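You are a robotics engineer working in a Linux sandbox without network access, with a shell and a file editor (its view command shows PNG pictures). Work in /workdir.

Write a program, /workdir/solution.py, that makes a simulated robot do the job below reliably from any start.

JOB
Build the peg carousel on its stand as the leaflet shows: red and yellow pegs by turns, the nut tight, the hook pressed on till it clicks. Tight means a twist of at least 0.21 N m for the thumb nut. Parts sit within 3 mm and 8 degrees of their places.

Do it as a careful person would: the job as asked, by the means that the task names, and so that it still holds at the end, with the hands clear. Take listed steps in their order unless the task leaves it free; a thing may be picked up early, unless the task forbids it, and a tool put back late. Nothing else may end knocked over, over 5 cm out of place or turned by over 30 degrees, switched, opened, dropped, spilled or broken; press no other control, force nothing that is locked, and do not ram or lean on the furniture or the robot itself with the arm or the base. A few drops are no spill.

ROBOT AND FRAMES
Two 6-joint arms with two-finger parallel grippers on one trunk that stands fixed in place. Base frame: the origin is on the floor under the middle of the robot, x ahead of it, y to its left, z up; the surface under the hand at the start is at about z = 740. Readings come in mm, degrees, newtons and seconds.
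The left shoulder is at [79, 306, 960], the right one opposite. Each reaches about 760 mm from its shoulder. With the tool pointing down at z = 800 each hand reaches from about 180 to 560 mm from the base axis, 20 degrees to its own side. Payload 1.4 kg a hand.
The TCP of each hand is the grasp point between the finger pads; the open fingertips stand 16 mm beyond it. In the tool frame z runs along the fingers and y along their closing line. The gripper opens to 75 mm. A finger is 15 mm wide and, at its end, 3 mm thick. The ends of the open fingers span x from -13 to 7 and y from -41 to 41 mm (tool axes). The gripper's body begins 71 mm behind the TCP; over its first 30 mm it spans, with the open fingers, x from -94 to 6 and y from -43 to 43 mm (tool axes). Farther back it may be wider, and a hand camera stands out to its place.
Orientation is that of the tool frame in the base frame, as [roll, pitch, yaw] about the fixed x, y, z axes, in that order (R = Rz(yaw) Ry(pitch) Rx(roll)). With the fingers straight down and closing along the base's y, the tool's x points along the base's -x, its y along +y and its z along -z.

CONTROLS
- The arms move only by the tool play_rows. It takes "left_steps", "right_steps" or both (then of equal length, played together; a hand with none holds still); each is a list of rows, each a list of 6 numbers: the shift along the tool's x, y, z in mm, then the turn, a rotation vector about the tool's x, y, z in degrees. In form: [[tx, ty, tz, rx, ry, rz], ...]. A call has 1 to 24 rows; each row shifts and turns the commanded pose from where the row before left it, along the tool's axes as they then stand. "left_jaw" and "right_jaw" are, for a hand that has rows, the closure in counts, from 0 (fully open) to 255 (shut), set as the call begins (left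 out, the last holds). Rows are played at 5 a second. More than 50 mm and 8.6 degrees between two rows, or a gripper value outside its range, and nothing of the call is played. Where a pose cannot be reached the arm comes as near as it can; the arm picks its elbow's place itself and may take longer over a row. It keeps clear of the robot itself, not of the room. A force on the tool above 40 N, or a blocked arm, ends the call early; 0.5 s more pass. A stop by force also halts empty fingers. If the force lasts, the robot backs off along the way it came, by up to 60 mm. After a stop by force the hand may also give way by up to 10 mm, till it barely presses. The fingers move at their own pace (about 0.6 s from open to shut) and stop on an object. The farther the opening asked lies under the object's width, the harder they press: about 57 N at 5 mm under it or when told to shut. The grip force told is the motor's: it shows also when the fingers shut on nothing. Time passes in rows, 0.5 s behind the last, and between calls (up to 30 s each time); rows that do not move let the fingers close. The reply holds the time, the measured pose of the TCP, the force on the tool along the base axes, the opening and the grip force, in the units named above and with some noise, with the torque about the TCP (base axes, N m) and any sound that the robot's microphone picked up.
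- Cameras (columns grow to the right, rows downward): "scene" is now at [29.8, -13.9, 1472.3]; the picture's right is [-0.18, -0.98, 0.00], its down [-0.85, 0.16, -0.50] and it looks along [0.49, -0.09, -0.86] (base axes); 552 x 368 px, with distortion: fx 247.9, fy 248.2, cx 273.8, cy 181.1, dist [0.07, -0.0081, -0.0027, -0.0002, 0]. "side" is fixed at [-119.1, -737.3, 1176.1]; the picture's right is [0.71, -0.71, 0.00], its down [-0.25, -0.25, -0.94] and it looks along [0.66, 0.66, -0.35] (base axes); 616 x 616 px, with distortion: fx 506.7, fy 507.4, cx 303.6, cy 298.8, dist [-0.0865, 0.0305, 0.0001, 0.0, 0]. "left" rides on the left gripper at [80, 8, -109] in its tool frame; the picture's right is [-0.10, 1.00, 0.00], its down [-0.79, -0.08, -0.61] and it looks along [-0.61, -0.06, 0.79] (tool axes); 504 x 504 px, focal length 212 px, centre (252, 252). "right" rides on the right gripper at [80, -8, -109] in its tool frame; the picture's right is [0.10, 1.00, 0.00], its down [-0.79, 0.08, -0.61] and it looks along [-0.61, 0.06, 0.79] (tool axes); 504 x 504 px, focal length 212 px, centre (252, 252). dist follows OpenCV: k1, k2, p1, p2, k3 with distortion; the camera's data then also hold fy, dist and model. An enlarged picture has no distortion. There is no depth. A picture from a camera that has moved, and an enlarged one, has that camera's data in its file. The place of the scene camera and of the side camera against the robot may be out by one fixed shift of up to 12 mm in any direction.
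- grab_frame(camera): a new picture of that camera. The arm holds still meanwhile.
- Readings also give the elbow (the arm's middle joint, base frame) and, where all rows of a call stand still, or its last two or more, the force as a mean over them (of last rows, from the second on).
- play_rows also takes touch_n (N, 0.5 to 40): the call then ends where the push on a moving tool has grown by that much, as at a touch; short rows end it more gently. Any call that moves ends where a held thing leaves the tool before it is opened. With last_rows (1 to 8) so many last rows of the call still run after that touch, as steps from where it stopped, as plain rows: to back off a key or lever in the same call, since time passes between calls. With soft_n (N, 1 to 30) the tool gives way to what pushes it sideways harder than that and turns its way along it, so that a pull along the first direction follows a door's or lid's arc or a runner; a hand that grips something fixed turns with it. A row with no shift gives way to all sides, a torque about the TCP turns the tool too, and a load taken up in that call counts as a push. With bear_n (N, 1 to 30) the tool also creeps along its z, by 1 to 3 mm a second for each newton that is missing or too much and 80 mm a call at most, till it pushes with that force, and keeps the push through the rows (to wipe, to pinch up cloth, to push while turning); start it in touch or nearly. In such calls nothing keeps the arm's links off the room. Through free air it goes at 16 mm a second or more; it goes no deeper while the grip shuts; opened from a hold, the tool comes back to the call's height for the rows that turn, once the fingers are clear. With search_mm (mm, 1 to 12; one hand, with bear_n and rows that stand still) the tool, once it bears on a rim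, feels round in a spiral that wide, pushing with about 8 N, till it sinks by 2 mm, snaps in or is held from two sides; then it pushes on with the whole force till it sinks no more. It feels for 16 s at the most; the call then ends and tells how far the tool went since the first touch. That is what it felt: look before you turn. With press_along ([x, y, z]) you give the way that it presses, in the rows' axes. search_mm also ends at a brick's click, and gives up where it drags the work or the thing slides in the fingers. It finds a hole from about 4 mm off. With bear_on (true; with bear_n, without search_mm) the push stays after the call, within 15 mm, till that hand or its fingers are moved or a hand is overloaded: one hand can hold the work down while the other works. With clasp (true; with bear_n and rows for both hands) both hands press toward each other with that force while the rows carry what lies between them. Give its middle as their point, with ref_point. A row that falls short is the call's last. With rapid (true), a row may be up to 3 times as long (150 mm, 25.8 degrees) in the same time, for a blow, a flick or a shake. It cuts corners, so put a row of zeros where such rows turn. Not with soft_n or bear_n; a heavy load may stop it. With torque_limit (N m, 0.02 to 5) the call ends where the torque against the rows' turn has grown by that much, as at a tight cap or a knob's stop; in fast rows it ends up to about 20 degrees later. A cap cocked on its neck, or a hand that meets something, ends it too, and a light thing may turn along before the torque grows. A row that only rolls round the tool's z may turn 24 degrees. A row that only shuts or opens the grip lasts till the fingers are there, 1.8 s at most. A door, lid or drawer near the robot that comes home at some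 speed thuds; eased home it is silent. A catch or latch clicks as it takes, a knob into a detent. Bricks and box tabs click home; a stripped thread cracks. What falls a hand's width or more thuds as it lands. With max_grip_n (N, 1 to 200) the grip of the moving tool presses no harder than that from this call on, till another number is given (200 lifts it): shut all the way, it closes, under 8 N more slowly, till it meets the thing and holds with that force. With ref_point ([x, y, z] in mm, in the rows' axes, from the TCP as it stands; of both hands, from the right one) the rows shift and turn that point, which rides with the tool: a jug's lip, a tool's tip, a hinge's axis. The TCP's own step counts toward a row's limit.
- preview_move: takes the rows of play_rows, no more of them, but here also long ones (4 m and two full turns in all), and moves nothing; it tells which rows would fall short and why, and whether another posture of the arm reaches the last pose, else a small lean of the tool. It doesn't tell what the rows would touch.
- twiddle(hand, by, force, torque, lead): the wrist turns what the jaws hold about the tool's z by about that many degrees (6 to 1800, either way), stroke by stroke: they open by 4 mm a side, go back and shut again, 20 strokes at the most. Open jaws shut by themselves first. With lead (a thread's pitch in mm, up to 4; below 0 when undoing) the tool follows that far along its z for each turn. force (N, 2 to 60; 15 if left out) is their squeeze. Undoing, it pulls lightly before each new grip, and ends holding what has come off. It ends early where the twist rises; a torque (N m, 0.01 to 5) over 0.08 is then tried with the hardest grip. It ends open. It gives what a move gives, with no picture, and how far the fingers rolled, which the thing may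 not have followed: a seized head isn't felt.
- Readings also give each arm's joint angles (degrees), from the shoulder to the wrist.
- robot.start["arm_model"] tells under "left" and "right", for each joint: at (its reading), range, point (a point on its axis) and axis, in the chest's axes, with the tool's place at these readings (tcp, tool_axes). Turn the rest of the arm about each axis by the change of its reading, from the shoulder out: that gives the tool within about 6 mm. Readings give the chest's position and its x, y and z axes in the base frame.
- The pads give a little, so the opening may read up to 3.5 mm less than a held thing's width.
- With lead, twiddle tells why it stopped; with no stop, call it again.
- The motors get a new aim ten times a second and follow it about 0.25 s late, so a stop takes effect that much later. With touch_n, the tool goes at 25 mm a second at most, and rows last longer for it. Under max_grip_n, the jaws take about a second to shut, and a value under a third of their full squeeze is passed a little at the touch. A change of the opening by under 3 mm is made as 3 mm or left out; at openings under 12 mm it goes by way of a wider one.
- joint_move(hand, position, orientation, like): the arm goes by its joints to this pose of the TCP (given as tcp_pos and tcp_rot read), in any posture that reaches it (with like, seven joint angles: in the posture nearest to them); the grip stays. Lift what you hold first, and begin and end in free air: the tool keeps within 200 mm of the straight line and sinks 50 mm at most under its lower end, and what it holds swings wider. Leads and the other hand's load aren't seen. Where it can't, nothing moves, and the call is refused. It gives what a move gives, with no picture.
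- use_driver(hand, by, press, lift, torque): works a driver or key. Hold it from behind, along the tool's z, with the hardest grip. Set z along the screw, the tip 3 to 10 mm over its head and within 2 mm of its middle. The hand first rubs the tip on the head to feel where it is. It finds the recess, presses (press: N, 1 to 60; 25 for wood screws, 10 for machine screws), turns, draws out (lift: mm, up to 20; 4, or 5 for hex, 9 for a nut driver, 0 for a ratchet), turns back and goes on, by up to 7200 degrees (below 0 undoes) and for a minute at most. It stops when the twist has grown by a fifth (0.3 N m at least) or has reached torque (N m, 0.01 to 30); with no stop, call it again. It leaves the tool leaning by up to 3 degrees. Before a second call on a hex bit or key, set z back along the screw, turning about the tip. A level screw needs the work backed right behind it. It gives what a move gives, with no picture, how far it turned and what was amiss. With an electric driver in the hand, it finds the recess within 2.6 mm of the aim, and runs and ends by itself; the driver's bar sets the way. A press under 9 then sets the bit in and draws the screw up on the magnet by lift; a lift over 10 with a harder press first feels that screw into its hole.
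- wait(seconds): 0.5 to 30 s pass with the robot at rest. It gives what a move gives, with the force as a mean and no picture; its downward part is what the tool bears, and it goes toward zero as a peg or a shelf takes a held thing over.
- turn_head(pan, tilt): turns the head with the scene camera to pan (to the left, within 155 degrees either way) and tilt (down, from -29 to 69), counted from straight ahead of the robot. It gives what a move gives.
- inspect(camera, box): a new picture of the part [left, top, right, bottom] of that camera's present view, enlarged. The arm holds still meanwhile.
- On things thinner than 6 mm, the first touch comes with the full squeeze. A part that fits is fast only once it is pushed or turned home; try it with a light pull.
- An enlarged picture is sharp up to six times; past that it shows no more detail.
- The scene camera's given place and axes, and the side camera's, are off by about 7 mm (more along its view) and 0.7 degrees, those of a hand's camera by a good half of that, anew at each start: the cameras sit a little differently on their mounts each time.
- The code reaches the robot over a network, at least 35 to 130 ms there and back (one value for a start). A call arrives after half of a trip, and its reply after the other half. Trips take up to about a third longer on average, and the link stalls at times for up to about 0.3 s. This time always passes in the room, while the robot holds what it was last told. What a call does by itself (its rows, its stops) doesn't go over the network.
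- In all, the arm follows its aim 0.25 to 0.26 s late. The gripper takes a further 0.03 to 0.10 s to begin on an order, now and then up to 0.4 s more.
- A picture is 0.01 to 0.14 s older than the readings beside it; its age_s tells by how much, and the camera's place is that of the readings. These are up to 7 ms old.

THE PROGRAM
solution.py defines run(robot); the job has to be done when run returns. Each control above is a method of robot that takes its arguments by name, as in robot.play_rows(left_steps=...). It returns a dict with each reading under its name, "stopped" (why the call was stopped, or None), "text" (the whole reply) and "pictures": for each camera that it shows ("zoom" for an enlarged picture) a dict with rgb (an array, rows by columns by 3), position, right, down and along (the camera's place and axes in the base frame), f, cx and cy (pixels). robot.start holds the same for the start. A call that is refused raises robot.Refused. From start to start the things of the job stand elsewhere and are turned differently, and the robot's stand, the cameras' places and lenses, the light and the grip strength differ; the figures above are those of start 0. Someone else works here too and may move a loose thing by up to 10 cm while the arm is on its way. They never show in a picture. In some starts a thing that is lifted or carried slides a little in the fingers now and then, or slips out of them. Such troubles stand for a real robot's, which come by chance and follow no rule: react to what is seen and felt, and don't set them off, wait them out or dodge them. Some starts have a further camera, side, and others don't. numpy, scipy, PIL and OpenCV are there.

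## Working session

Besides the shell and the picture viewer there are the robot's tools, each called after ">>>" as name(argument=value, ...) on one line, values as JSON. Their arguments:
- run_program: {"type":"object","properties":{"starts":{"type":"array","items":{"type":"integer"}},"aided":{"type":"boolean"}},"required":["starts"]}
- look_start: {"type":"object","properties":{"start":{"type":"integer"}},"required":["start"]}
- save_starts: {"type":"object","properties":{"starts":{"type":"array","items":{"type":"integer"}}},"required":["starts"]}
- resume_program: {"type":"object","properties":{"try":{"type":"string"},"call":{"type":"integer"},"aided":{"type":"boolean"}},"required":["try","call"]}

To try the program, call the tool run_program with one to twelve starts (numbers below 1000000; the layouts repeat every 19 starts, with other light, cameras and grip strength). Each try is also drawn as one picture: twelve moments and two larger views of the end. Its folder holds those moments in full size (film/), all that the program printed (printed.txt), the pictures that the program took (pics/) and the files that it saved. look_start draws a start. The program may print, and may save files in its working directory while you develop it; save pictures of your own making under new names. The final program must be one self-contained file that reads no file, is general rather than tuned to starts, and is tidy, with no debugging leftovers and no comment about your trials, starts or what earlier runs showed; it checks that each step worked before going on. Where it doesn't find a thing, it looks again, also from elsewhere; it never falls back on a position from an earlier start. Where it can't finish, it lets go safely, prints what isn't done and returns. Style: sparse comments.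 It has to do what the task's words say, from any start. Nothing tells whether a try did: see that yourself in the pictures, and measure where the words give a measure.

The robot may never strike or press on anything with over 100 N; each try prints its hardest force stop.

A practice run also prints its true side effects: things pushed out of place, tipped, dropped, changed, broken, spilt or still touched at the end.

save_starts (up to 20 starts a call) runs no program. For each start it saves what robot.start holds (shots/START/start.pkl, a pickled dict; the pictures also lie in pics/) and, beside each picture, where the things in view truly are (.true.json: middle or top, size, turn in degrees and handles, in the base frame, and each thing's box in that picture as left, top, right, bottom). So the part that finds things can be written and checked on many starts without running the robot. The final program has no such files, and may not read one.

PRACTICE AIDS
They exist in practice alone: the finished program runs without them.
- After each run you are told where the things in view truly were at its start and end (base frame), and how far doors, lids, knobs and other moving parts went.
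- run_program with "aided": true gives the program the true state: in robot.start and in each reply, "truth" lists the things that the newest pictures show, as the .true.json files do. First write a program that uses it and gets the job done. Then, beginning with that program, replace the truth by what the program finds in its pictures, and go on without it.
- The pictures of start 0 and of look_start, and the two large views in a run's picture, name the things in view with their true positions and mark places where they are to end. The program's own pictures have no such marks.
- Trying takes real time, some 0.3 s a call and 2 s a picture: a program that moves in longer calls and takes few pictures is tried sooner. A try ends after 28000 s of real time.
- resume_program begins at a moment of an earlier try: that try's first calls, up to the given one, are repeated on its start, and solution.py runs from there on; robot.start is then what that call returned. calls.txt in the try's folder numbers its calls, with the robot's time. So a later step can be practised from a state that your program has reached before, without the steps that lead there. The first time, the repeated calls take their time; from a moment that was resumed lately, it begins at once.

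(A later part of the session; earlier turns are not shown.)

```bash
cd /workdir; cat src/k_fasten.py src/l_job.py dev/xp.py dev/full.py dev/mk.sh
```

```text
# ---------------------------------------------------------------- fitting parts

# The point of a part that goes in first, how far it goes in, and how well it has to be aimed.
MATE = {'arm': (0, 0, -10.4), 'red': (0, 0, -50), 'yellow': (0, 0, -50), 'cover': (0, 0, 0), 'nut': (0, 0, 0), 'hook': (0, 0, 0)}
ENTRY = {'arm': 10.4, 'red': 50.2, 'yellow': 50.2, **{kind: STUD_TOP - z for kind, z in STACK.items()}}
SLACK = {'arm': 0.35, 'red': 0.7, 'yellow': 0.7, 'cover': 0.45, 'nut': 0.45, 'hook': 0.4}
PITCH, TWIST, WRIST_FRICTION = 1.5, 0.29, 0.08


def nut_grip(tilt):
    """A grip that keeps the fingertips above the nut's underside."""
    R = rot(EY, tilt) @ DOWN
    return pose(R, [0, 0, 2.2 + 6 * abs(R[2, 0])] - R @ [1, 0, TIP])


class Fitter(Handler):
    """Fits parts to the carousel, screws the nut down and presses the hook home."""

    def socket(self, place):
        """The part that takes a peg, or None where the hub does."""
        return next((p for p in self.world.parts if place[0] in PEGS and p.place == ('arm', place[1])), None)

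    def seat(self, place, seat):
        """Where a pose on the ideal carousel lies on the real one."""
        base = self.socket(place)
        return (base.T @ inv(PLACES['arm'][base.place][0]) if base else self.world.hub) @ seat

    def sight(self, arm, place, seat):
        """Look at the held part and at its place. Returns the tool's pose for the part to sit there."""
        part, base = arm.held, self.socket(place)
        wide = self.look(arm)
        mouth = apply(self.seat(place, seat), MATE[part.kind]) + EZ * ENTRY[part.kind]
        around = np.array([apply(arm.load(), MATE[part.kind]), mouth, arm.tool()[:3, 3]])[:, None] + block(*[(-20, 20)] * 3)
        near = self.zoom(arm, wide, np.r_[around.reshape(-1, 3), apply(self.world.hub, HUB.corners) if part.kind == 'arm' else around[0]])
        self.see_held(arm, [wide, near])
        for view in (wide, near):
            view.blind = view.blind + [(part.shape, inv(arm.grip @ arm.mount))]
        if base:
            self.refit(base, [wide, near], spread([0.7, 1.5, 0.5], [0.5, 0.5, 1.5], base.T))
        else:
            self.fit_hub([wide, near], [6, 4, 2.5])
        return self.seat(place, seat) @ arm.grip

    def insert(self, arm, place, seat, drop):
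        """Bring the held part over its place and lower it in. Returns how high it stays."""
        kind = arm.held.kind
        self.park(self.arms[OTHER[arm.hand]])
        self.travel(arm, arm.joints(shifted(self.seat(place, seat), EZ * HOVER[kind]) @ arm.grip)[0])
        for nudge in (0, 0, 1, -1, 2, -2, 0, 3, -3, 1, -1):
            # A picture tells least along the line of sight, so further tries search that way.
            target = self.sight(arm, place, seat)
            target = shifted(target, nudge * 1.8 * SLACK[kind] * unit((target @ arm.mount)[:3, 2] * [1, 1, 0]))
            point = apply(inv(arm.grip), MATE[kind])
            above = shifted(target, EZ * (ENTRY[kind] + 2.5))
            arm.line(above, step=4)
            left = arm.settle(above, point, near=(*[SLACK[kind]] * 2, 1.0), lean=0.7)
            e0 = offset_from(arm.tool(), above, point)  #DBG
            arm.line(shifted(target, EZ * (ENTRY[kind] - 8)), step=1.7, free=False)
            high = offset_from(arm.tool(), target, point)
            note('enter', place, 'left %.1f' % left, e0, high, arm.force)  #DBG
            if high[2] < ENTRY[kind] - 3:
                arm.line(shifted(target, EZ * (drop if kind in PEGS else -2.5)), step=3, free=False)
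                high = offset_from(arm.tool(), target, point)
                note('down', high, arm.force)  #DBG
                return high[2]
            arm.line(shifted(arm.tool(), EZ * 5), step=2)
        raise Trouble(f'a {kind} does not go in')

    def fit(self, arm, place, seat, drop):
        """Put the held part in its place, let go and see that it sits."""
        part = arm.held
        high = self.insert(arm, place, seat, drop)
        if part.kind == 'hook':
            part.fast = self.press_home(arm)
        self.release(arm, shifted(self.seat(place, seat), EZ * high * (part.kind == 'nut')), place)
        wide = self.look(arm)
        if not self.sits([wide, self.zoom(arm, wide, apply(part.T, part.shape.corners))], part):
            raise Trouble(f'a {part.kind} does not sit')

    def bear(self, arm, point, forces):
        """Bear down with a point of the tool, with each of some forces in turn."""
        lead = arm.lead(arm.q, point, 1.0)
        return arm.play([arm.q + lead * f + np.where(lead > 0, arm.lag[1], arm.lag[0]) * np.minimum(np.abs(lead) * f, 1) for f in forces])

    def best_stroke(self):
        """The hand and grip that turn the nut farthest in one go, with the first and the last angle."""
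        yaws, cloud, best = np.arange(-360.0, 360, 5), self.world.cloud(), (0, None)
        for arm in self.arms.values():
            for tilt in np.arange(-45, 46, 5):
                T = self.world.hub @ pose(rot(EZ, yaws), EZ * STACK['nut']) @ nut_grip(tilt)
                q, margin = arm.joints(T)
                fine = (margin > 5) & (arm.joints(shifted(T, 40 * EZ))[1] > 0) & (self.world.wrist_room(arm.hand, q) > 15)
                if fine.any():
                    fine[fine] = gripper_room(shifted(T[fine], 6 * EZ), 46, cloud) > 3
                    ends = np.flatnonzero(np.diff(np.r_[0, fine, 0])).reshape(-1, 2)
                    for first, last in ends:
                        worth = min(yaws[last - 1] - yaws[first], 190) - abs(tilt)
                        best = max(best, (worth, (arm, nut_grip(tilt), yaws[last - 1], yaws[first])), key=lambda b: b[0])
        if best[1] is None:
            raise Trouble('no hand can turn the nut')
        return best[1]

    def nut_height(self, arm, nut):
        wide = self.look(arm)
        near = self.zoom(arm, wide, nut.centre + block(*[(-18, 18)] * 3))
        if not self.refit(nut, [near], spread([1, 1, 3], 1)):
            raise Trouble('the nut is not seen on the stud')
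        nut.T = pose(self.world.hub[:3, :3], nut.T[:3, 3])
        return nut.T[2, 3] - STACK['nut']

    def tighten(self, nut):
        """Run the nut down with a light grip, then twist it tight in small steps."""
        arm, grip, first, last = self.best_stroke()
        note('stroke', arm.hand, to_vec(grip), first, last)  #DBG
        self.park(self.arms[OTHER[arm.hand]])

        def at(yaws, sink=0.0):
            return shifted(nut.T @ pose(rot(EZ, yaws)) @ grip, np.multiply.outer(-np.asarray(sink), EZ))

        def sweep(a, b):
            return np.linspace(a, b, int(abs(b - a) / 8) + 2)[1:]

        arm.jaw(46)
        self.travel(arm, arm.joints(at(first, -30))[0])
        self.nut_height(arm, nut)
        arm.line(at(first), step=5)
        force, before = 40, np.inf
        for stroke in range(60):
            gap_left = self.nut_height(arm, nut)
            firm = gap_left < 0.8 or (gap_left < 1.6 and before - gap_left < 0.15)
            before = gap_left
            arm.settle(at(first), near=(1.0, 1.0, 0.7), lean=1.0)
            e0 = offset_from(arm.tool(), at(first), ORIGIN)  #DBG
            arm.jaw(0, force if firm else 10)
            note('regrip', 'gap %.2f' % gap_left, firm, e0, offset_from(arm.tool(), at(first), ORIGIN), arm.width, arm.squeeze)  #DBG
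            if firm:
                twist, end = self.twist(arm, at, first, last)
                if twist >= TWIST:
                    arm.jaw(46)
                    arm.line(shifted(arm.tool(), 30 * EZ), step=6)
                    nut.fast = True
                    return
                force = min(force + 10, 80) if twist > 0.12 else force
            else:
                end = max(last, first - max(gap_left - 0.2, 0.5) / PITCH * 360)
                yaws = sweep(first, end)
                path = arm.joints(at(yaws, (first - yaws) / 360 * PITCH))[0]
                arm.follow([q + arm.lead(q, ORIGIN, 2.0) for q in path], free=False)
                note('turned', first - end, offset_from(arm.tool(), at(end), ORIGIN), arm.force, arm.moment, arm.width)  #DBG
            arm.jaw(46)
            arm.follow(arm.joints(at(sweep(end, first), -1.0))[0])
        raise Trouble('the nut does not get tight')

    def twist(self, arm, at, yaw, last):
        """Turn the gripped nut step by step. Returns the twist that it stood, beyond the wrist's friction, and the angle."""
        felt, most = [0.0, 0.0], 0.0
        while yaw > last + 3 and most < TWIST and most - max(felt[-4:]) < 0.08:
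            yaw = max(yaw - (10 if max(felt[-2:]) < 0.1 and len(felt) > 4 else 3.5), last)
            arm.follow([arm.joints(at(yaw))[0]], free=False)
            felt.append(arm.moment[2] - WRIST_FRICTION)
            most = max(most, np.mean(felt[-3:]))
            note('twist', yaw, '%.2f' % felt[-1], offset_from(arm.tool(), at(yaw), ORIGIN), arm.width)  #DBG
        return most, yaw

    def press_home(self, arm):
        """Press the held hook down. Returns whether it clicked."""
        point, heard = inv(arm.grip)[:3, 3], self.rig.clicks
        T0 = arm.tool()  #DBG
        for force in range(6, 34, 3):
            self.bear(arm, point, [force - 2, force - 1, force])
            note('press', force, offset_from(arm.tool(), T0, point), arm.force, arm.moment)  #DBG
            if self.rig.clicks > heard:
                break
        self.bear(arm, point, [force * 0.6, force * 0.3, 0])
        return self.rig.clicks > heard


# ---------------------------------------------------------------- the job

class Builder(Fitter):
    """Decides what to do next, till the carousel stands."""

    def open_places(self, kinds):
        filled = [p.place for p in self.world.parts]
        return [place for kind in kinds for place in PLACES[kind] if place not in filled]

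    def seats(self, part):
        return [(place, T) for place in self.open_places([part.kind]) for T in PLACES[part.kind][place]]

    def plan(self, part, aside=False, holder=None):
        goals = np.array([self.seat(*seat) for seat in self.seats(part)])
        t = time.process_time()  #DBG
        leg = Route(self.planner, part, goals, holder).first_leg(aside)
        note('plan', part.kind, 'held' if holder else part.centre.round(), 'aside' * aside, leg.hand, leg.action, '%.1f' % leg.cost, 'cpu %.1f' % (time.process_time() - t))  #DBG
        return leg

    def move(self, part, leg, aside=False):
        """Take a part up and bring it to its place, or to a spot from where it gets there more easily."""
        if not self.pick(part, leg):
            return
        arm = self.arms[leg.hand]
        for _ in range(4):
            leg = self.plan(part, aside, arm)
            if leg.action == 'fit' and leg.cost < NEVER:
                return self.fit(arm, *self.seats(part)[leg.target], leg.detail)
            if leg.action == 'stop':
                return self.put_down(arm, leg.target)
            if leg.action != 'pass':
                break
            arm = self.hand_over(arm, leg)
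        raise Trouble(f'no way on with a {part.kind}')

    def shut_in(self, part):
        """Whether the growing carousel would make a part hard to get at."""
        if np.hypot(*part.centre[:2]) > 260 or part.moves > 2:
            return False
        cloud = self.world.cloud(part)
        later = self.planner.takes(part, np.r_[cloud, CAROUSELS[part.kind]]).min()
        return later > 3.2 and later > self.planner.takes(part, cloud).min() + 1.0

    def free(self, part):
        """Help a part that can't be taken: put a neighbour aside or slide it. Returns whether anything was tried."""
        near = [p for p in self.world.loose() if p is not part and np.linalg.norm(p.centre - part.centre) < 170]
        near.sort(key=lambda p: np.linalg.norm(p.centre - part.centre))
        for n, other in enumerate(near[:4]):
            if self.planner.takes(part, self.world.cloud(part, *near[:n + 1])).min() < NEVER:
                leg = self.plan(other, aside=True)
                if leg.cost < NEVER:
                    self.move(other, leg, aside=True)
                    return True
        way = plan_slide(self.planner, part)
        if way:
            self.slide(part, *way)
        return bool(way)

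    def advance(self):
        """Do the next thing. Returns False when nothing is left to do."""
        for step in STEPS:
            if self.open_places(step):
                break
            part = next(p for p in self.world.parts if p.kind in step and p.place)
            if part.kind == 'nut' and not part.fast:
                self.tighten(part)
                return True
        else:
            return False
        due = [p for p in self.world.loose() if p.kind in step]
        if step == STEPS[0]:
            for part in filter(self.shut_in, self.world.loose()):
                leg = self.plan(part, part not in due)
                if leg.cost < NEVER:
                    self.move(part, leg, part not in due)
                    return True
        if not due:
            raise Trouble(f'no {step[0]} is seen')
        ease = [self.planner.takes(p, self.world.cloud(p)).min() for p in due]
        due = [due[n] for n in np.argsort(ease)]
        best = (Leg(), None)
        for part in due:
            best = min(best, (self.plan(part), part), key=lambda b: b[0].cost)
            if best[0].cost < 3.5:
                break
        if best[1]:
            self.move(best[1], best[0])
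        elif not any(self.free(part) for part in due):
            raise Trouble(f'a {due[0].kind} is out of reach')
        return True

    def clear(self):
        """Get the hands free and away from the work."""
        for arm in self.arms.values():
            if arm.held and arm.width < 3:
                arm.held = None
            if self.room(arm, arm.q[None])[0] < 10:
                if arm.held:
                    arm.line(shifted(arm.tool(), 25 * EZ), step=4)
                else:
                    arm.jaw(min(arm.width + 9, 75))
                    arm.line(backed(arm.tool(), 40), step=5)
        for arm in self.arms.values():
            if arm.held:
                leg = self.plan(arm.held, True, arm)
                self.put_down(arm, leg.target if leg.action == 'stop' else arm.held.lay)

    def undone(self):
        missing = [f'{len(self.open_places([kind]))} x {kind} not in place' for kind in SHAPES if self.open_places([kind])]
        return missing + [f'{p.kind} not fast' for p in self.world.parts if p.kind in ('nut', 'hook') and p.place and not p.fast]

    def build(self):
        """Work till a look at the whole shows the job done. Returns what is left undone."""
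        troubled, troubles = False, 0
        for _ in range(120):
            save_state(self)  #DBG
            try:
                if troubled:
                    self.clear()
                    self.survey()
                    troubled = False
                elif not self.advance():
                    self.survey()
                    if not self.open_places(SHAPES):
                        break
            except Trouble as trouble:
                note('TROUBLE', trouble)  #DBG
                troubled, troubles = True, troubles + 1
                if troubles > 14:
                    break
        return self.undone()


import pickle, traceback
np.set_printoptions(precision=2, suppress=True, linewidth=200)
_T0, LIMIT = time.time(), 9999
_LOG = {'f': None, 'n': 0, 'rig': None}


def note(*a, view=None, bodies=()):
    if _LOG['f'] is None:
        _LOG['f'] = open('out.txt', 'w')
    tag = ''
    if view is not None:
        _LOG['n'] += 1
        tag = ' [v%03d]' % _LOG['n']
        im = np.clip(view.rgb, 0, 255).astype(np.uint8)[..., ::-1].copy()
        names = {id(s): k for k, s in dict(SHAPES, STAND=STAND, HUB=HUB, PALM=PALM, F1=FINGERS[1], F0=FINGERS[-1]).items()}
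        pickle.dump(dict(jpg=cv2.imencode('.jpg', im, [1, 96])[1], f=view.f, c=view.c, T=view.T, gains=view.gains,
                         blind=[(names[id(s)], T) for s, T in view.blind], bodies=[(names[id(s)], T) for s, T in bodies]),
                    open('v%03d.pkl' % _LOG['n'], 'wb'))
    rig = _LOG['rig']
    print('%d %.0fs' % (rig.count, getattr(rig, 'last', {}).get('time_s', 0)) if rig else '', *a, tag, file=_LOG['f'], flush=True)


_call = Rig.call


def _counted(self, name, **k):
    _LOG['rig'] = self
    self.count = getattr(self, 'count', 0) + 1
    t0 = time.time()
    r = _call(self, name, **k)
    if 'c' not in _LOG:
        _LOG['c'] = open('calls.pkl', 'wb')
    pickle.dump(dict(n=self.count, name=name, k=k, t0=t0, t1=time.time(), aim={h: a.aim for h, a in self.arms.items()},
                     r={a: b for a, b in r.items() if a not in ('pictures', 'truth')}), _LOG['c'])
    _LOG['c'].flush()
    if 'left_tcp_pos' in r:
        self.last = r
    odd = [l for l in r.get('text', '').split('\n') if any(x in l.lower() for x in ('sound', 'click', 'thud', 'short', 'crack', 'hear'))]
    if r.get('stopped') or odd:
        note('!!', name, r.get('stopped'), odd)
    return r


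Rig.call = _counted


def save_state(w):
    st = dict(kit=w.rig.kit, frame=w.frame, scene=(w.scene.T, w.scene.gains), hub=w.world.hub, clutter=[s.points for s in w.world.clutter[:-1]],
              parts=[dict((k, v) for k, v in p.__dict__.items() if k != 'shape') for p in w.world.parts], count=w.rig.count,
              reply={k: v for k, v in w.rig.last.items() if k != 'pictures'},
              extra={k: v for k, v in w.__dict__.items() if isinstance(v, (int, float, bool, str, set))},
              arms={h: dict(cal=a.cal.__dict__, held=w.world.parts.index(a.held) if a.held else None,
                            rest={k: v for k, v in a.__dict__.items() if k not in ('cal', 'held', 'rig')}) for h, a in w.arms.items()})
    pickle.dump(st, open('state%04d.pkl' % w.rig.count, 'wb'))
    note('STATE', w.rig.count, 'real %.0f' % (time.time() - _T0))
    if time.time() - _T0 > LIMIT:
        raise TimeoutError


def load_state(cls, robot, st):
    class Fake:
        start = dict(st['reply'], pictures={h: dict(right=EX, down=EY, along=EZ, position=ORIGIN) for h in HANDS})
    w = cls(Fake)
    w.rig.robot, w.rig.kit, w.frame, w.rig.count, w.rig.last = robot, st['kit'], st['frame'], st['count'], st['reply']
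    w.__dict__.update(st['extra'])
    w.scene = type('S', (), dict(T=st['scene'][0], gains=st['scene'][1]))
    w.world = World(st['kit'], [Solid(p, PLAIN) for p in st['clutter']])
    w.world.hub = st['hub']
    w.planner = Planner(w.arms, w.world)
    for d in st['parts']:
        p = Part(d['kind'], STILL)
        p.__dict__.update(d)
        w.world.parts.append(p)
    for h, d in st['arms'].items():
        a = w.arms[h]
        a.__dict__.update(d['rest'])
        a.cal.__dict__.update(d['cal'])
        a.held = None if d['held'] is None else w.world.parts[d['held']]
    _LOG['rig'] = w.rig
    return w


def run(robot):
    global LIMIT
    LIMIT = 3300
    try:
        if 'STATE' in globals():
            w = load_state(Builder, robot, STATE)
        else:
            w = Builder(robot)
            w.begin()
        note('UNDONE', w.build())
    except Exception:
        note(traceback.format_exc())
#!/bin/bash
# mk.sh exp.py [state.pkl]: build solution.py from src + experiment
cd /workdir; cat src/[a-y]_*.py dev/xp.py $1 > solution.py
if [ -n "$2" ]; then python3 -c "
import base64,sys
print('STATE = pickle.loads(__import__(\"base64\").b64decode(%r))' % base64.b64encode(open('$2','rb').read()))" >> solution.py; fi
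python3 -m py_compile solution.py
```

```bash
cd /workdir; cat src/g_room.py src/h_plan.py
```

```text
# ---------------------------------------------------------------- room to move

class Field:
    """The distance to some convex pieces, kept on a grid."""

    def __init__(self, solids, step, reach=22.0):
        self.step = step
        self.low = np.min([s.low for s in solids], 0) - reach - step
        self.size = ((np.max([s.high for s in solids], 0) + reach + step - self.low) / step).astype(int) + 2
        self.grid = np.full(self.size, reach, np.float32)
        for s in solids:
            a, b = self.cell(s.low - reach), self.cell(s.high + reach) + 1
            P = np.moveaxis(np.mgrid[a[0]:b[0], a[1]:b[1], a[2]:b[2]], 0, -1) * step + self.low
            outside = np.linalg.norm(P - np.clip(P, s.low, s.high), axis=-1)
            depth = np.array([s.depth(layer) for layer in P])
            part = self.grid[a[0]:b[0], a[1]:b[1], a[2]:b[2]]
            np.minimum(part, np.where(outside > 0, np.maximum(depth, outside), depth), out=part)

    def cell(self, P):
        return np.clip((P - self.low.astype(np.float32)) / np.float32(self.step) + 0.5, 0, self.size - 1.0).astype(np.int32)

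    def at(self, P):
        i = self.cell(P)
        return self.grid[i[..., 0], i[..., 1], i[..., 2]]


def skin(solids, spacing):
    """Points spread over the edges and faces of convex pieces."""
    edges, faces = [], []
    for s in solids:
        for i, j, *_ in s.edges:
            edges.append(np.linspace(s.points[i], s.points[j], int(np.linalg.norm(s.points[i] - s.points[j]) / spacing * 2) + 2))
        P = np.stack(np.meshgrid(*(np.arange(a + spacing / 2, b, 1.5 * spacing) for a, b in zip(s.low, s.high))), -1).reshape(-1, 3)
        out = P @ s.planes[:, :3].T + s.planes[:, 3]
        near = np.flatnonzero((out.max(1) < 0) & (out.max(1) > -1.5 * spacing))
        faces.append(P[near] - out[near].max(1)[:, None] * s.planes[out[near].argmax(1), :3])
    P = np.concatenate([s.points for s in solids] + edges + faces)
    return P[np.unique(np.floor(P / spacing), axis=0, return_index=True)[1]]


FINGER_FIELD, BODY_FIELD = Field(FINGERS[1].solids, 1.0), Field(PALM.solids + CAMERA.solids, 3.0, 30.0)
SIGHT = Solid(np.r_[block((12, 18), (-5, 5), (-30, -22)), block((72, 78), (-5, 5), (-150, -105))], PLAIN)
SIGHT_FIELD = Field([SIGHT], 3.0, 6.0)
FIELDS = {kind: Field(shape.solids, 1.0, 16.0) for kind, shape in SHAPES.items()}
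SKINS = {shape: skin(shape.solids, 3.5 if shape in (STAND, HUB) else 2.5) for shape in (STAND, HUB, *SHAPES.values())}
FINGER_SKIN, BODY_SKIN = skin(FINGERS[1].solids, 4.0), skin(PALM.solids + CAMERA.solids, 10.0)
FINGER_CORNERS, BODY_CORNERS = FINGERS[1].corners, np.r_[PALM.corners, CAMERA.corners]
PLATFORM = Solid(block((-100, 155), (-440, 440), (700, 895)), PLAIN)
BODY_MARGIN = 5.0


def both_fingers(P, opening):
    P = P + np.multiply.outer(np.asarray(opening, float) / 2, EY)[..., None, :]
    return np.concatenate([P, P * [1, -1, 1]], -2)


def least(field, T, cloud, corners, fold=None):
    """For each pose of a field, its least distance to a cloud of points (x, y, z, margin)."""
    if not len(T):
        return np.zeros(0)
    span = apply(T, corners).reshape(-1, 3)
    cloud = cloud[((cloud[:, :3] > span.min(0) - 25) & (cloud[:, :3] < span.max(0) + 25)).all(1)].astype(np.float32)
    room, back = np.full(len(T), 99.0), inv(T).astype(np.float32)
    if len(cloud):
        chunk = max(1, 200000 // len(cloud))
        for n in range(0, len(T), chunk):
            P = cloud[:, :3] @ np.swapaxes(back[n:n + chunk, :3, :3], 1, 2) + back[n:n + chunk, None, :3, 3]
            if fold is not None:
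                P[..., 1] = np.abs(P[..., 1]) - fold[n:n + chunk, None]
            room[n:n + chunk] = (field.at(P) - cloud[:, 3]).min(1)
    return room


def gripper_room(T, opening, cloud):
    """The gripper's least distance to a cloud, for each of its poses."""
    half = np.broadcast_to(np.asarray(opening, np.float32) / 2, len(T))
    return np.minimum(least(FINGER_FIELD, T, cloud, both_fingers(FINGER_CORNERS, 2 * half.max(initial=0)), half),
                      least(BODY_FIELD, T, cloud[::2], BODY_CORNERS) - BODY_MARGIN)


def part_room(kind, T, cloud):
    return least(FIELDS[kind], T, cloud, block(*zip(SHAPES[kind].low, SHAPES[kind].high)))


def floor_room(T, opening):
    """The gripper's height over the mat or the table."""
    P = np.concatenate([apply(T, both_fingers(FINGER_CORNERS, np.broadcast_to(opening, len(T)))),
                        apply(T, BODY_CORNERS) - BODY_MARGIN * EZ], 1)
    return (P[..., 2] - floor_height(P)).min(1)


def marked(P, margin=0.0):
    return np.c_[P, np.full(len(P), margin)]


def cloud_of(bodies, margin=0.0):
    return marked(np.concatenate([apply(T, SKINS[shape]) for shape, T in bodies]), margin)


def gripper_cloud(T, opening):
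    return np.r_[marked(apply(T, both_fingers(FINGER_SKIN, opening)), 1.0), marked(apply(T, BODY_SKIN), 5.0)]


class World:
    """What is known of the things on the table, in the kit frame."""

    def __init__(self, kit, clutter):
        self.parts, self.hub, self.kit = [], STILL.copy(), kit
        self.clutter = clutter + [Solid(apply(inv(kit), PLATFORM.points), PLAIN)]
        rim = np.concatenate([np.linspace(a, b, 120) for a, b in zip(*(np.roll(rectangle(MAT_X, MAT_Y, 0), n, 0) for n in (0, 1)))])
        self.fixed = np.r_[cloud_of([(STAND, STILL)]), marked(rim, -1.0), marked(skin(self.clutter, 12.0), 8.0)]

    def bodies(self, *without):
        return [(STAND, STILL), (HUB, self.hub)] + [p.body for p in self.parts if p not in without and p.T is not None]

    def loose(self):
        return [p for p in self.parts if not p.place and p.T is not None]

    def built(self):
        return self.bodies(*self.loose())

    def cloud(self, *without):
        loose = [cloud_of([p.body], 0.0 if p.place else 1.5) for p in self.parts if p not in without and p.T is not None]
        return np.concatenate([self.fixed, cloud_of([(HUB, self.hub)])] + loose)

    def move_hub(self, T):
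        for p in self.parts:
            if p.place:
                p.T = T @ inv(self.hub) @ p.T
        self.hub = T

    def wrist_room(self, hand, q):
        """The room that the wrist's motors and the forearm have from large things."""
        unrolled = q * [1, 1, 1, 1, 1, 0]
        T, joints = arm_chain(hand, unrolled)
        P = np.stack([joints[..., 3, :] - 60 * T[..., :3, 0], joints[..., 2, :], joints[..., 1:3, :].mean(-2)], -2)
        P = apply(inv(self.kit), P.reshape(-1, 3))
        return np.min([s.depth(P) for s in self.clutter], 0).reshape(*q.shape[:-1], 3).min(-1) - 45


# ---------------------------------------------------------------- grasps and places

LOOK_BACK, NOTHING, NEVER = 55.0, np.zeros((0, 4)), np.inf
DOWN = np.diag([-1.0, 1, -1])
# A sure grasp will do to fit a part, an interim one only to move it, and in a rough one the part turns as the fingers close.
SURE, INTERIM, ROUGH = range(3)
PAD = np.stack(np.meshgrid(np.linspace(-1, 1, 9), np.linspace(-1, 1, 9)), -1).reshape(-1, 2)


def grip_patches(kind):
    """Where a part can be pinched: middle, closing axis, width, long axis, half sizes, a good pad area, cost, grade."""
    around = rot(EZ, np.arange(0.0, 180, 15)) @ EX
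    if kind == 'arm':
        return ([((x, 0, 5.8), axis, width, EX, (18, 5.2), 170, abs(x - 36) / 100, grade)
                 for x in (8, 24, 36, 48, 66) for axis, width, grade in ((EY, 12, SURE), (EZ, 11.6, INTERIM))]
                + [((94.5, 0, 4), EY, 21.6, EX, (13, 3.6), 110, 0.7, INTERIM), ((0, 0, -5.5), EX, 15.4, EY, (3.5, 4), 45, 1.2, INTERIM)]
                + [((94.5, y, 4), EZ, 8, EX, (13, 2.4), 55, 0.9, INTERIM) for y in (-8.4, 8.4)]
                + [((x, 0, 5.8), rot(EX, a) @ EY, 16.2, EX, (18, 1.5), 40, 1.0, ROUGH)
                   for x in (14, 36, 60) for a in (18, 28, 38, 52, 62, 72, -18, -28, -38, -52, -62, -72)])
    if kind == 'cover':
        return [((0, 0, 9.3), axis, 30, EZ, (6, 3), 55, 0, SURE) for axis in around]
    if kind == 'nut':
        return ([((0, 0, 5.4), axis, 29, EZ, (5.3, 3), 50, 0, SURE) for axis in around]
                + [((0, 0, 5.4), EZ, 10.7, EX, (10, 10), 100, 0.5, INTERIM)])
    if kind == 'hook':
        spokes = rot(EX, np.array([-12.5, 12.5, 37.5, 62.5, 87.5, 112.5, 137.5, 162.5, 187.5])) @ EY
        return ([((0, 0, 9), axis, 20, EZ, (8.5, 3), 70, 0, SURE) for axis in around]
                + [((0, 0, 74), EX, 7.3, EY, (8, 3), 80, 0.3, SURE), ((0, 5, 34), EX, 7.3, EZ, (9, 4), 80, 0.6, SURE)]
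                + [(55.1 * EZ + 19.4 * s, s, 7.6, np.cross(EX, s), (4, 2), 30, 0.9, INTERIM) for s in spokes]
                + [(55.1 * EZ, s, 46, np.cross(EX, s), (4, 2), 30, 0.8, INTERIM) for s in spokes[:2]])
    return [((0, 0, 7), EX, 17, EZ, (6, 9), 100, 0, SURE), ((0, 0, 7), EY, 21, EZ, (6, 7), 100, 0, SURE),
            ((0, 0, -16), EY, 10, EZ, (12, 8), 120, 0.4, INTERIM), ((0, 0, -36), EY, 10, EZ, (10, 6), 100, 0.5, INTERIM),
            ((0, 0, -16), EX, 17, EZ, (12, 5), 100, 0.5, INTERIM), ((0, 0, -32), EX, 16, EZ, (8, 5), 90, 0.7, INTERIM)]


def backed(T, distance):
    return shifted(T, -np.asarray(distance, float)[..., None] * T[..., :3, 2])


class Grasps:
    """Tool poses in a part's frame, each with the part's width there, a cost for a poor hold and a grade."""

    def __init__(self, T, width, cost, grade):
        self.T, self.width, self.cost, self.grade = T, width, cost, grade

    @classmethod
    def of(cls, kind):
        rows = []
        for middle, axis, width, long, half, good, cost, grade in grip_patches(kind):
            patch = middle + (PAD * half) @ [long, np.cross(axis, long)]
            for y in (axis, -axis):
                R = rot(y, np.arange(0, 360, 2.5 if kind == 'cover' else 7.5)) @ np.c_[np.cross(y, long), y, long]
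                for depth in (1.5, 4.0, 7.0, 10.5):
                    T = pose(R, middle - R @ [1 - 0.3 * depth, 0, TIP - depth])
                    P = apply(inv(T), patch)
                    inside = np.minimum(np.minimum(TIP - P[..., 2], 7 - P[..., 0]), P[..., 0] + 5 + 0.87 * (TIP - P[..., 2]))
                    share = ramp(inside, -0.5, 1.5).mean(1) * 4 * half[0] * half[1] / good
                    costs = np.where(share > 0.35, cost + 3 * np.maximum(1 - share, 0) ** 2, NEVER)
                    rows.append((T, np.full(len(T), float(width)), costs, np.full(len(T), grade)))
        grasps = cls(*map(np.concatenate, zip(*rows)))
        grasps, own = grasps[np.isfinite(grasps.cost)], marked(SKINS[SHAPES[kind]][::2])
        for back, extra in ((0, 0), (0, 8), (20, 8), (40, 8)):
            grasps = grasps[gripper_room(backed(grasps.T, back), grasps.width + extra, own) > extra * 0.3 - 0.8]
        return grasps

    def __getitem__(self, k):
        return Grasps(self.T[k], self.width[k], self.cost[k], self.grade[k])

    def __len__(self):
        return len(self.cost)

    def unlike(self, T):
        """How far each grasp is from a tool pose; 1 is clearly another grasp."""
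        turn = (3 - np.einsum('nij,ij->n', self.T[:, :3, :3], T[:3, :3])) / 0.3
        return np.sqrt(np.maximum(turn, 0) + (np.linalg.norm(self.T[:, :3, 3] - T[:3, 3], axis=1) / 18) ** 2)

    def with_grip(self, T, width, grade):
        """These grasps and, as the last, one as it has turned out."""
        return Grasps(np.r_[self.T, [T]], np.r_[self.width, width], np.r_[self.cost, 9.0], np.r_[self.grade, grade])

    def varied(self, costs, count):
        """Hands and grasps that are cheap and unlike each other."""
        costs = costs.copy()
        for _ in range(count):
            h, g = np.unravel_index(costs.argmin(), costs.shape)
            if not np.isfinite(costs[h, g]):
                return
            yield h, g
            costs[h, self.unlike(self.T[g]) < 1] = NEVER


GRASPS = {kind: Grasps.of(kind) for kind in SHAPES if kind != 'yellow'}
GRASPS['yellow'] = GRASPS['red']


def places(kind):
    """The places of a kind of part on the hub: a name and the poses that count as the same."""
    def spun(p, step, phase=0):
        return pose(rot(EZ, np.arange(0.0, 360, step) + phase), p)

    if kind == 'arm':
        return {('arm', a): spun(rot(EZ, a) @ [SOCKET_RADIUS, 0, HUB_TOP], 360, a) for a in SPOKES}
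    if kind in PEGS:
        return {(kind, a): spun(rot(EZ, a) @ [EYE_RADIUS, 0, HUB_TOP + 8], 180, a) for a in SPOKES[kind == 'yellow'::2]}
    return {(kind, 0): spun([0, 0, STACK[kind]], 20)}


PEGS = ('red', 'yellow')
STEPS = (('arm',), ('cover',), ('nut',), ('hook',), PEGS)
EYE_RADIUS, STACK = 122.7, {'cover': 73.1, 'nut': 88.4, 'hook': 101.3}
HOVER = {'arm': 22.0, 'red': 64.0, 'yellow': 64.0, 'cover': 50.0, 'nut': 35.0, 'hook': 26.0}
PLACES = {kind: places(kind) for kind in SHAPES}
# A peg may slide the last bit into its eye by itself.
DROPS = {kind: (0.0, 5.0, 11.0) if kind in PEGS else (0.0,) for kind in SHAPES}


def carousel(kind):
    """The cloud of what may be built by the time a kind of part has its turn."""
    last = next(n for n, step in enumerate(STEPS) if kind in step)
    kinds = [k for step in STEPS[:last + 1] for k in step if k != kind or len(PLACES[k]) > 1]
    return cloud_of([(SHAPES[k], poses[0]) for k in kinds for poses in PLACES[k].values()], 1.0)


CAROUSELS = {kind: carousel(kind) for kind in SHAPES}
```

```bash
cd /workdir; cat src/h_route.py
```

```text
# ---------------------------------------------------------------- plans

HOP, PASS, DETOUR, HAND_GAP = 1.3, 1.4, 6.0, 5.0
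OPENINGS = (20.0, 9.0)
COMPASS = rot(EZ, np.arange(0, 360, 22.5)) @ EX
EXITS = np.r_[[EZ], unit(COMPASS + 1.7 * EZ), unit(COMPASS + 0.7 * EZ), unit(COMPASS + 0.15 * EZ)]
STABLE = {'arm': [0], 'red': [1, 2], 'yellow': [1, 2], 'cover': [0], 'nut': [0], 'hook': [1, 2]}


class Leg:
    """What a hand does next with a part: fit it, stop with it on the mat, pass it on, or just take it and see."""

    def __init__(self, cost=NEVER, h=0, g=0, action='take', target=None, detail=None):
        self.cost, self.hand, self.g, self.action, self.target, self.detail = cost, HANDS[h], g, action, target, detail

    def __lt__(self, other):
        return self.cost < other.cost


class Planner:
    """Judges tool poses by the arms' reach and by the room round them."""

    def __init__(self, arms, world):
        self.arms, self.world, self.rng = arms, world, np.random.default_rng(0)

    def reach(self, hand, T, rise=0.0):
        """The cost of a hand's posture at tool poses, also when backed off and lifted."""
        cost = np.zeros(len(T))
        for X, weight in ((T, 1.0), (backed(T, LOOK_BACK), 0.2), (shifted(T, rise * EZ), 0.5)):
            k = np.flatnonzero(np.isfinite(cost))
            q, margin = self.arms[hand].joints(X[k])
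            strain = 1.2 * np.exp(-np.maximum(margin, 0) / 8) + 0.5 * np.exp((26 - np.maximum(q[:, 2], 26)) / 20)
            cost[k] += np.where(margin > 2, weight * strain, NEVER)
            if X is T:
                cost += 0.1 * (q[:, 5] / 90) ** 2 + 0.6 * (1 + T[:, 2, 2])
                fine = np.isfinite(cost)
                cost[fine] += np.where(self.world.wrist_room(hand, q[fine]) > 10, 0, NEVER)
        return cost

    def access(self, T, width, cloud):
        """The cost of the tight spots on the way to tool poses, and the opening to come with."""
        cost, opening = np.full(len(T), NEVER), width + OPENINGS[0]
        for extra, price in zip(OPENINGS, (0, 0.35)):
            room = np.minimum(floor_room(T, width + extra) * 2 + 1, 8.0)
            for back in (0, 8, 20, 36, LOOK_BACK):
                todo = np.flatnonzero((room > 1.2) & (cost > price + 0.1))
                if len(todo):
                    room[todo] = np.minimum(room[todo], gripper_room(backed(T[todo], back), width[todo] + extra, cloud))
            new = np.where((room > 1.2) & (cost > price + 0.1), price + 1.5 * ((8 - room) / 7) ** 2, NEVER)
            cost, opening = np.minimum(cost, new), np.where(new < cost, width + extra, opening)
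        fine = np.flatnonzero(np.isfinite(cost))
        if len(fine):
            cost[fine] += 0.7 * (least(SIGHT_FIELD, T[fine], cloud[::2], SIGHT.points) < 0)
        return cost, opening

    def exits(self, part, cloud):
        """The shifts that take a lying part clear without catching on anything, the steepest first."""
        steps, found = np.arange(0, 76, 5.0), []
        for way in EXITS:
            room = part_room(part.kind, shifted(np.array([part.T] * len(steps)), steps[:, None] * way), cloud)
            clear = (room > 8) & (steps >= 30)
            end = clear.argmax() if clear.any() else len(steps) - 1
            if room[:end + 1].min() > min(room[0], 1.0) - 1.7 and room[end] > 3:
                found.append(way * steps[end])
                if way[2] == 1 or len(found) == 4:
                    break
        return found

    def lifts(self, part, T, width, cloud):
        """For each tool pose, the shift that takes the part clear, or zeros."""
        lifts = np.zeros((len(T), 3))
        for way in self.exits(part, cloud):
            k = np.flatnonzero(~lifts.any(1))
            for share in (0.3, 0.6, 1.0):
                k = k[gripper_room(shifted(T[k], share * way), width[k], cloud) > 0.5]
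            lifts[k] = way
        return lifts

    def takes(self, part, cloud):
        """For each hand and grasp, the cost of taking a part up."""
        grasps = GRASPS[part.kind]
        cost = Stops(self, grasps, part.T[None], 30, cloud).checked(0) + grasps.cost
        g = np.flatnonzero(np.isfinite(cost).any(0))
        cost[:, g[~self.lifts(part, part.T @ grasps.T[g], grasps.width[g], cloud).any(1)]] = NEVER
        for hand, T in part.failed:
            cost[HANDS.index(hand)] += 1.5 * (grasps.unlike(T) < 1)
        return cost

    def spots(self, part, rests, cloud, count=100):
        """Free places on the mat where a part may be put down, and a cost for each."""
        rng, n = self.rng, 1500
        T = pose(rot(EZ, rng.uniform(0, 360, n)), np.c_[rng.uniform(-170, 110, n), rng.uniform(-370, 370, n), np.zeros(n)])
        T = T @ np.array(rests)[np.arange(n) % len(rests)]
        T = np.concatenate([part.spots, T])
        P = apply(T, block(*zip(part.shape.low, part.shape.high)))
        T = T[(floor_height(P - 8 * EX) == 0).all(1) & (floor_height(P) == 0).all(1) & (np.linalg.norm(P[..., :2], axis=2).min(1) > 105)]
        T = T[part_room(part.kind, T, cloud) > 12][:count]
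        others = np.array([p.centre for p in self.world.loose() if p is not part] + [ORIGIN])
        apart = np.linalg.norm(apply(T, part.shape.centre)[:, None] - others, axis=2)
        return T, 1.5 * np.exp(-(apart / 70) ** 2).sum(1)

    def meeting(self, left, right, cloud):
        """The cost and the pose of a part in the air at which both hands have it by these grasps."""
        wrists = unit(apply(left, -TOOL_OFFSET) - apply(right, -TOOL_OFFSET))
        ways = [unit([x, 1, z]) for x in (-0.5, 0, 0.5) for z in (-0.45, 0, 0.45)]
        R = np.concatenate([rot(way, np.arange(0.0, 360, 15)) @ swing(wrists, way) for way in ways])
        middle = apply(inv(self.world.kit), ORIGIN)[1]
        spots = np.array([[x, middle + y, z] for x in (-135, -70) for y in (-70, 0, 70) for z in (120, 170, 235)])
        X = pose(R, spots[:, None] - R @ (left[:3, 3] + right[:3, 3]) / 2).reshape(-1, 4, 4)
        cost = 0.3 * self.reach('left', X @ left) + 0.3 * self.reach('right', X @ right) + np.repeat(spots[:, 2] - 120, len(R)) / 250
        best = np.argsort(cost)[:150]
        best = best[np.isfinite(cost[best])]
        for T in (left, backed(left, LOOK_BACK), right, backed(right, LOOK_BACK)):
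            best = best[np.minimum(gripper_room(X[best] @ T, 50, cloud), floor_room(X[best] @ T, 50)) > 16]
        return (cost[best[0]], X[best[0]]) if len(best) else (NEVER, None)


class Stops:
    """The cost of each hand and grasp at some poses of a part. Obstacles are looked at only when asked for."""

    def __init__(self, planner, grasps, poses, rise, cloud, wanted=True):
        self.planner, self.grasps, self.poses, self.cloud = planner, grasps, poses, cloud
        self.cost = np.full((len(poses), 2, len(grasps)), NEVER, np.float32)
        self.known = np.zeros((len(poses), len(grasps)), bool)
        n, g = np.nonzero((poses[:, 2, :3] @ grasps.T[:, :3, 2].T < -0.15) & wanted)
        T = poses[n] @ grasps.T[g]
        for h, hand in enumerate(HANDS):
            self.cost[n, h, g] = planner.reach(hand, T, np.broadcast_to(rise, (len(poses), 1))[n])
        n, g = np.nonzero(np.isfinite(self.cost).any(1))
        low = floor_room(poses[n] @ grasps.T[g], grasps.width[g] + OPENINGS[1]) < 0.1
        self.cost[n[low], :, g[low]] = NEVER

    def check(self, n, g):
        n, g = np.unique(np.c_[n, g][~self.known[n, g]], axis=0).T
        if len(n):
            self.cost[n, :, g] += self.planner.access(self.poses[n] @ self.grasps.T[g], self.grasps.width[g], self.cloud)[0][:, None]
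            self.known[n, g] = True

    def checked(self, n):
        g = np.flatnonzero(np.isfinite(self.cost[n]).any(0))
        self.check(np.full(len(g), n), g)
        return self.cost[n]

    def best(self, start):
        """The least total cost, with its pose, hand and grasp."""
        for _ in range(30):
            total = (self.cost + start).ravel()
            order = np.flatnonzero(np.isfinite(total))
            if not len(order):
                break
            order = order[np.argsort(total[order])]
            n, h, g = np.unravel_index(order, self.cost.shape)
            done = self.known[n, g]
            k = done.argmax()
            if done[k] and total[order[k]] < total[order[0]] + 0.15:
                return total[order[k]], n[k], h[k], g[k]
            self.check(n[~done][:80], g[~done][:80])
        total = np.where(self.known[:, None], self.cost + start, NEVER)
        return (total.min(), *np.unravel_index(total.argmin(), total.shape))


class Route:
    """The ways of taking a part, lying or held, to one of some goal poses."""

    def __init__(self, planner, part, goals, holder=None):
        self.planner, self.part, self.goals, self.grasps = planner, part, goals, GRASPS[part.kind]
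        self.cloud = planner.world.cloud(part)
        if holder:
            self.grasps = self.grasps.with_grip(holder.grip, holder.width, holder.grade)
            start = np.full((2, len(self.grasps)), NEVER)
            start[HANDS.index(holder.hand), -1] = 0
        else:
            start = planner.takes(part, self.cloud)
        rough = np.where(self.grasps.grade == ROUGH, start, NEVER)
        self.unsure = Leg(rough.min() + HOP + 2.2, *np.unravel_index(rough.argmin(), rough.shape))
        self.start = np.where(self.grasps.grade == ROUGH, NEVER, start)
        self.end = None

    def first_leg(self, aside=False):
        """The first leg of the cheapest way. A part that goes aside is only put down where it can be had later."""
        if not np.isfinite(self.start).any():
            return self.unsure
        part = self.part
        if aside:
            self.cloud = np.r_[self.cloud, CAROUSELS[part.kind]]
        drops = np.tile(DROPS[part.kind], len(self.goals))[:, None]
        goals = shifted(np.repeat(self.goals, len(DROPS[part.kind]), 0), drops * EZ)
        self.end = Stops(self.planner, self.grasps, goals, HOVER[part.kind] - drops, self.planner.world.cloud(part), self.grasps.grade == SURE)
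        self.end.cost += drops[..., None] / 25
        if aside:
            return min(self.by_stop(NEVER), self.unsure)
        cost, n, h, g = self.end.best(self.start)
        best = Leg(cost, h, g, 'fit', n // len(DROPS[part.kind]), drops[n, 0])
        if best.cost > self.start.min() + HOP + 0.6:
            best = min(best, self.by_stop(best.cost))
        if best.cost > self.start.min() + PASS + 0.9 and part.kind not in ('nut', 'cover'):
            best = min(best, self.by_passing(best.cost))
        return min(best, self.unsure)

    def by_stop(self, limit):
        grasps, start, part = self.grasps, self.start, self.part
        rests = [RESTS[part.kind][n][0] for n in STABLE[part.kind]] + [resting(part.kind, part.lay[:3, :3])]
        spots, crowding = self.planner.spots(part, rests, self.cloud)
        onward = self.end.cost.min(0) + grasps.cost
        sparse = (np.arange(len(grasps)) % 3 == 0) & (grasps.cost < 1.2) & (grasps.grade != ROUGH)
        wanted = np.isfinite(start).any(0) & (start.min(0) < start.min() + 2) | np.isfinite(onward).any(0) & sparse
        middle = Stops(self.planner, grasps, spots, 30, self.cloud, wanted)
        bound = (middle.cost + start).min((1, 2)) + HOP + crowding
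        bound += np.minimum((middle.cost + onward).min((1, 2)), DETOUR + middle.cost.min((1, 2)))
        best = Leg(limit)
        for s in np.argsort(bound)[:10]:
            if bound[s] < best.cost - 0.1:
                there = middle.checked(s)
                h, g = np.unravel_index((start + there).argmin(), there.shape)
                cost = start[h, g] + there[h, g] + HOP + crowding[s] + min(self.end.best(there + grasps.cost)[0], DETOUR + there.min())
                best = min(best, Leg(cost, h, g, 'stop', spots[s]))
        if best.action != 'stop':
            return Leg()
        part.spots = np.r_[[best.target], part.spots[:3]]
        return best

    def beside(self, g, wanted):
        """The cost of each wanted grasp while the other hand has the part by grasp g."""
        grasps, T = self.grasps, self.grasps.T[g]
        cost = np.full(len(grasps), NEVER)
        k = np.flatnonzero(wanted & (grasps.cost < 1.2) & (grasps.grade != ROUGH) & (grasps.T[:, :3, 2] @ T[:3, 2] < 0.45))
        k = k[::len(k) // 400 + 1]
        cloud = np.r_[gripper_cloud(T, grasps.width[g] + 6), gripper_cloud(backed(T, 25), grasps.width[g] + 12)[::3]]
        room = np.full(len(k), HAND_GAP + 10)
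        for back in (0, 20, 45):
            todo = room > HAND_GAP
            room[todo] = np.minimum(room[todo], gripper_room(backed(grasps.T[k[todo]], back), grasps.width[k[todo]] + 14, cloud))
        cost[k] = np.where(room > HAND_GAP, grasps.cost[k] + ((HAND_GAP + 10 - room) / 10) ** 2, NEVER)
        return cost

    def by_passing(self, limit):
        """Hand the part over, and back again if only the first hand can fit it."""
        grasps, best, backs = self.grasps, Leg(limit), {}
        onward = self.end.cost.min(0)
        for h, g in grasps.varied(self.start, 7):
            base = self.start[h, g] + PASS
            if base + onward.min() > best.cost - 0.2:
                break
            there = np.full(onward.shape, NEVER)
            there[1 - h] = self.beside(g, np.isfinite(onward[1 - h]))
            for twice in (False, True):
                if twice and base + PASS + onward[h].min() + 0.5 < best.cost:
                    if h not in backs:
                        ends = np.where(np.arange(2)[:, None] == h, onward + grasps.cost, NEVER)
                        backs[h] = np.min([self.beside(last, True) + self.end.best(np.where(
                            (np.arange(2)[:, None] == h) & (grasps.unlike(grasps.T[last]) < 0.5), grasps.cost, NEVER))[0]
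                            for _, last in grasps.varied(ends, 4)], 0)
                    there[1 - h] = self.beside(g, np.isfinite(backs[h])) + PASS + backs[h]
                elif twice:
                    break
                for _ in range(4):
                    cost, taker = (there.min(), there[1 - h].argmin()) if twice else self.end.best(there)[::3]
                    if base + cost >= best.cost:
                        break
                    effort, X = self.planner.meeting(*grasps.T[[g, taker] if h == 0 else [taker, g]], self.cloud)
                    best = min(best, Leg(base + cost + effort, h, g, 'pass', X, taker))
                    if effort < 0.8:
                        break
                    there[:, grasps.unlike(grasps.T[taker]) < 1] = NEVER
        return best if best.action == 'pass' else Leg()


# ---------------------------------------------------------------- sliding a part that can't be grasped

RUN_UP = 6.0
TIPS = both_fingers(rectangle((-5, 7), (0, 2.8), TIP), 0)
LEANS = np.array([rot(EZ, way) @ rot(EY, -tilt) @ DOWN @ rot(EZ, roll) for tilt in (0, 14, 28, 42, 52, 59)
                  for way in range(0, 360 if tilt else 1, 15) for roll in range(0, 360, 30 if tilt else 15)])


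def strokes(part):
    """Yields a point for the fingertips, a way, and the part's pose after each 5 mm of that way.

    The cover is drawn along by its top, any other part is pushed from behind."""
    P = apply(part.T, SKINS[part.shape])
    middle, inertia = P.mean(0), P[:, :2].var(0).sum()
    for way in COMPASS:
        if part.kind == 'cover':
            for touch in apply(part.T, np.r_[circle(10.5, 15.3, 4), circle(32, 3.2, 6)]):
                yield touch, way, shifted(np.array([part.T] * 27), np.arange(27)[:, None] * 5 * way)
            continue
        for aside in np.array([0, -1, 1, -2, 2, -3, 3, -4.5, 4.5, -6, 6]) * np.sqrt(inertia) / 4:
            near = P[np.abs((P - middle) @ np.cross(EZ, way) - aside) < 4]
            if len(near):
                touch, poses = middle + aside * np.cross(EZ, way) + ((near - middle) @ way).min() * way, [part.T]
                touch[2] = max(near[:, 2].min() + 1, floor_height(touch - RUN_UP * way) + 2.5, floor_height(touch) + 2.5)
                while len(poses) < 23 and gap(poses[-1], part.T)[1] < 80:
                    at, centre = apply(poses[-1] @ inv(part.T), np.array([touch, middle]))
                    lever = (at - centre) * [1, 1, 0]
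                    turn = np.degrees(np.cross(lever, 5 * way)[2] / (inertia + lever @ lever))
                    poses.append(shifted(turned(poses[-1], rot(EZ, turn), at), 5 * way))
                yield touch, way, np.array(poses)


def finger_stroke(planner, part, touch, way, length, cloud):
    """The cheapest way for shut fingers to make a stroke: the cost, the hand and its pose at the first touch."""
    pushing = part.kind != 'cover'
    tips = TIPS @ np.swapaxes(LEANS, 1, 2)
    share = np.exp(tips @ (way * pushing - EZ) / 1.5)[..., None]
    T = pose(LEANS, touch - np.c_[((share * tips).sum(1) / share.sum(1))[:, :2], tips[..., 2].min(1)])
    start, end = shifted(T, -RUN_UP * way if pushing else 3 * EZ), shifted(T, way * length)
    cost = np.array([planner.reach(hand, start, 20) + 0.5 * planner.reach(hand, end, 20) for hand in HANDS])
    k = np.flatnonzero(np.isfinite(cost).any(0))
    for back in (0, 15):
        k = k[gripper_room(backed(start[k], back), 0, cloud_of([part.body])) > 1.0]
    room = np.full(len(T), 8.0)
    for X in ([backed(X, back) for back in (0, 15, 35, LOOK_BACK) for X in (start, end)]
              + [shifted(T, way * d) for d in np.arange(0, length, 7.0)]):
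        if len(k):
            room[k] = np.minimum(room[k], np.minimum(gripper_room(X[k], 0, cloud), 4 * floor_room(X[k], 0)))
            k = k[room[k] > 2]
    if not len(k):
        return NEVER, None, None
    cost = cost[:, k] + (8 - room[k]) / 6
    h, n = np.unravel_index(cost.argmin(), cost.shape)
    return cost[h, n], HANDS[h], T[k[n]]


def plan_slide(planner, part):
    """How to slide a part to where it can be grasped: a hand, its pose at the first touch and a shift; or None."""
    cloud, own = planner.world.cloud(part), SKINS[part.shape][::3]
    snug = min(part_room(part.kind, part.T[None], cloud)[0], 2)
    options, ends, costs = [], [], []
    for touch, way, poses in strokes(part):
        P = apply(poses, own)
        height = (P[..., 2] - floor_height(P)).min(1)
        inside = (P[..., :2] > [MAT_X[0] - 5, WORK_Y[0] + 20]).all((1, 2)) & (P[..., :2] < [WORK_X[1], WORK_Y[1] - 20]).all((1, 2))
        rub = snug - part_room(part.kind, poses, cloud)
        for n in {min(n, len(poses) - 1) for n in (4, 7, 11, 18, 26)}:
            if inside[n] and height[:n + 1].min() > min(height[0], 0) - 2:
                options.append((touch, way, 5.0 * n))
                ends.append(poses[n])
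                costs.append(n / 30 + gap(poses[n], part.T)[1] / 60 + 3.0 * (rub[:n + 1].max() > 1.5))
    grasps = GRASPS[part.kind]
    grasps = grasps[planner.rng.permutation(len(grasps))[:800]]
    stops = Stops(planner, grasps, np.array(ends), 30, np.r_[cloud, CAROUSELS[part.kind]])
    worth = grasps.cost + 2.0 * (grasps.grade == ROUGH)
    shoulders = apply(inv(planner.world.kit), np.array(list(ARM_BASE.values())))
    far = np.linalg.norm(apply(np.array(ends), part.shape.centre)[:, None, :2] - shoulders[:, :2], axis=2).min(1)
    hopeless = DETOUR + np.abs(far - 450) / 50 - np.array([length for *_, length in options]) / 100
    bound = costs + np.minimum((stops.cost + worth).min((1, 2)), hopeless)
    best = (NEVER, None)
    for s in np.argsort(bound):
        if bound[s] > best[0] - 0.5:
            break
        cost = costs[s] + min((stops.checked(s) + worth).min(), hopeless[s])
        if cost < best[0] - 0.5:
            touch, way, length = options[s]
            effort, hand, T = finger_stroke(planner, part, touch, way, length, cloud)
            best = min(best, (cost + effort, (hand, T, way * length)), key=lambda b: b[0])
    note('slide', part.kind, '%.1f' % best[0], best[1] and (best[1][0], best[1][1][:3, 2], apply(inv(part.T) @ best[1][1], TIP * EZ), best[1][2]))  #DBG
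    return best[1]
```

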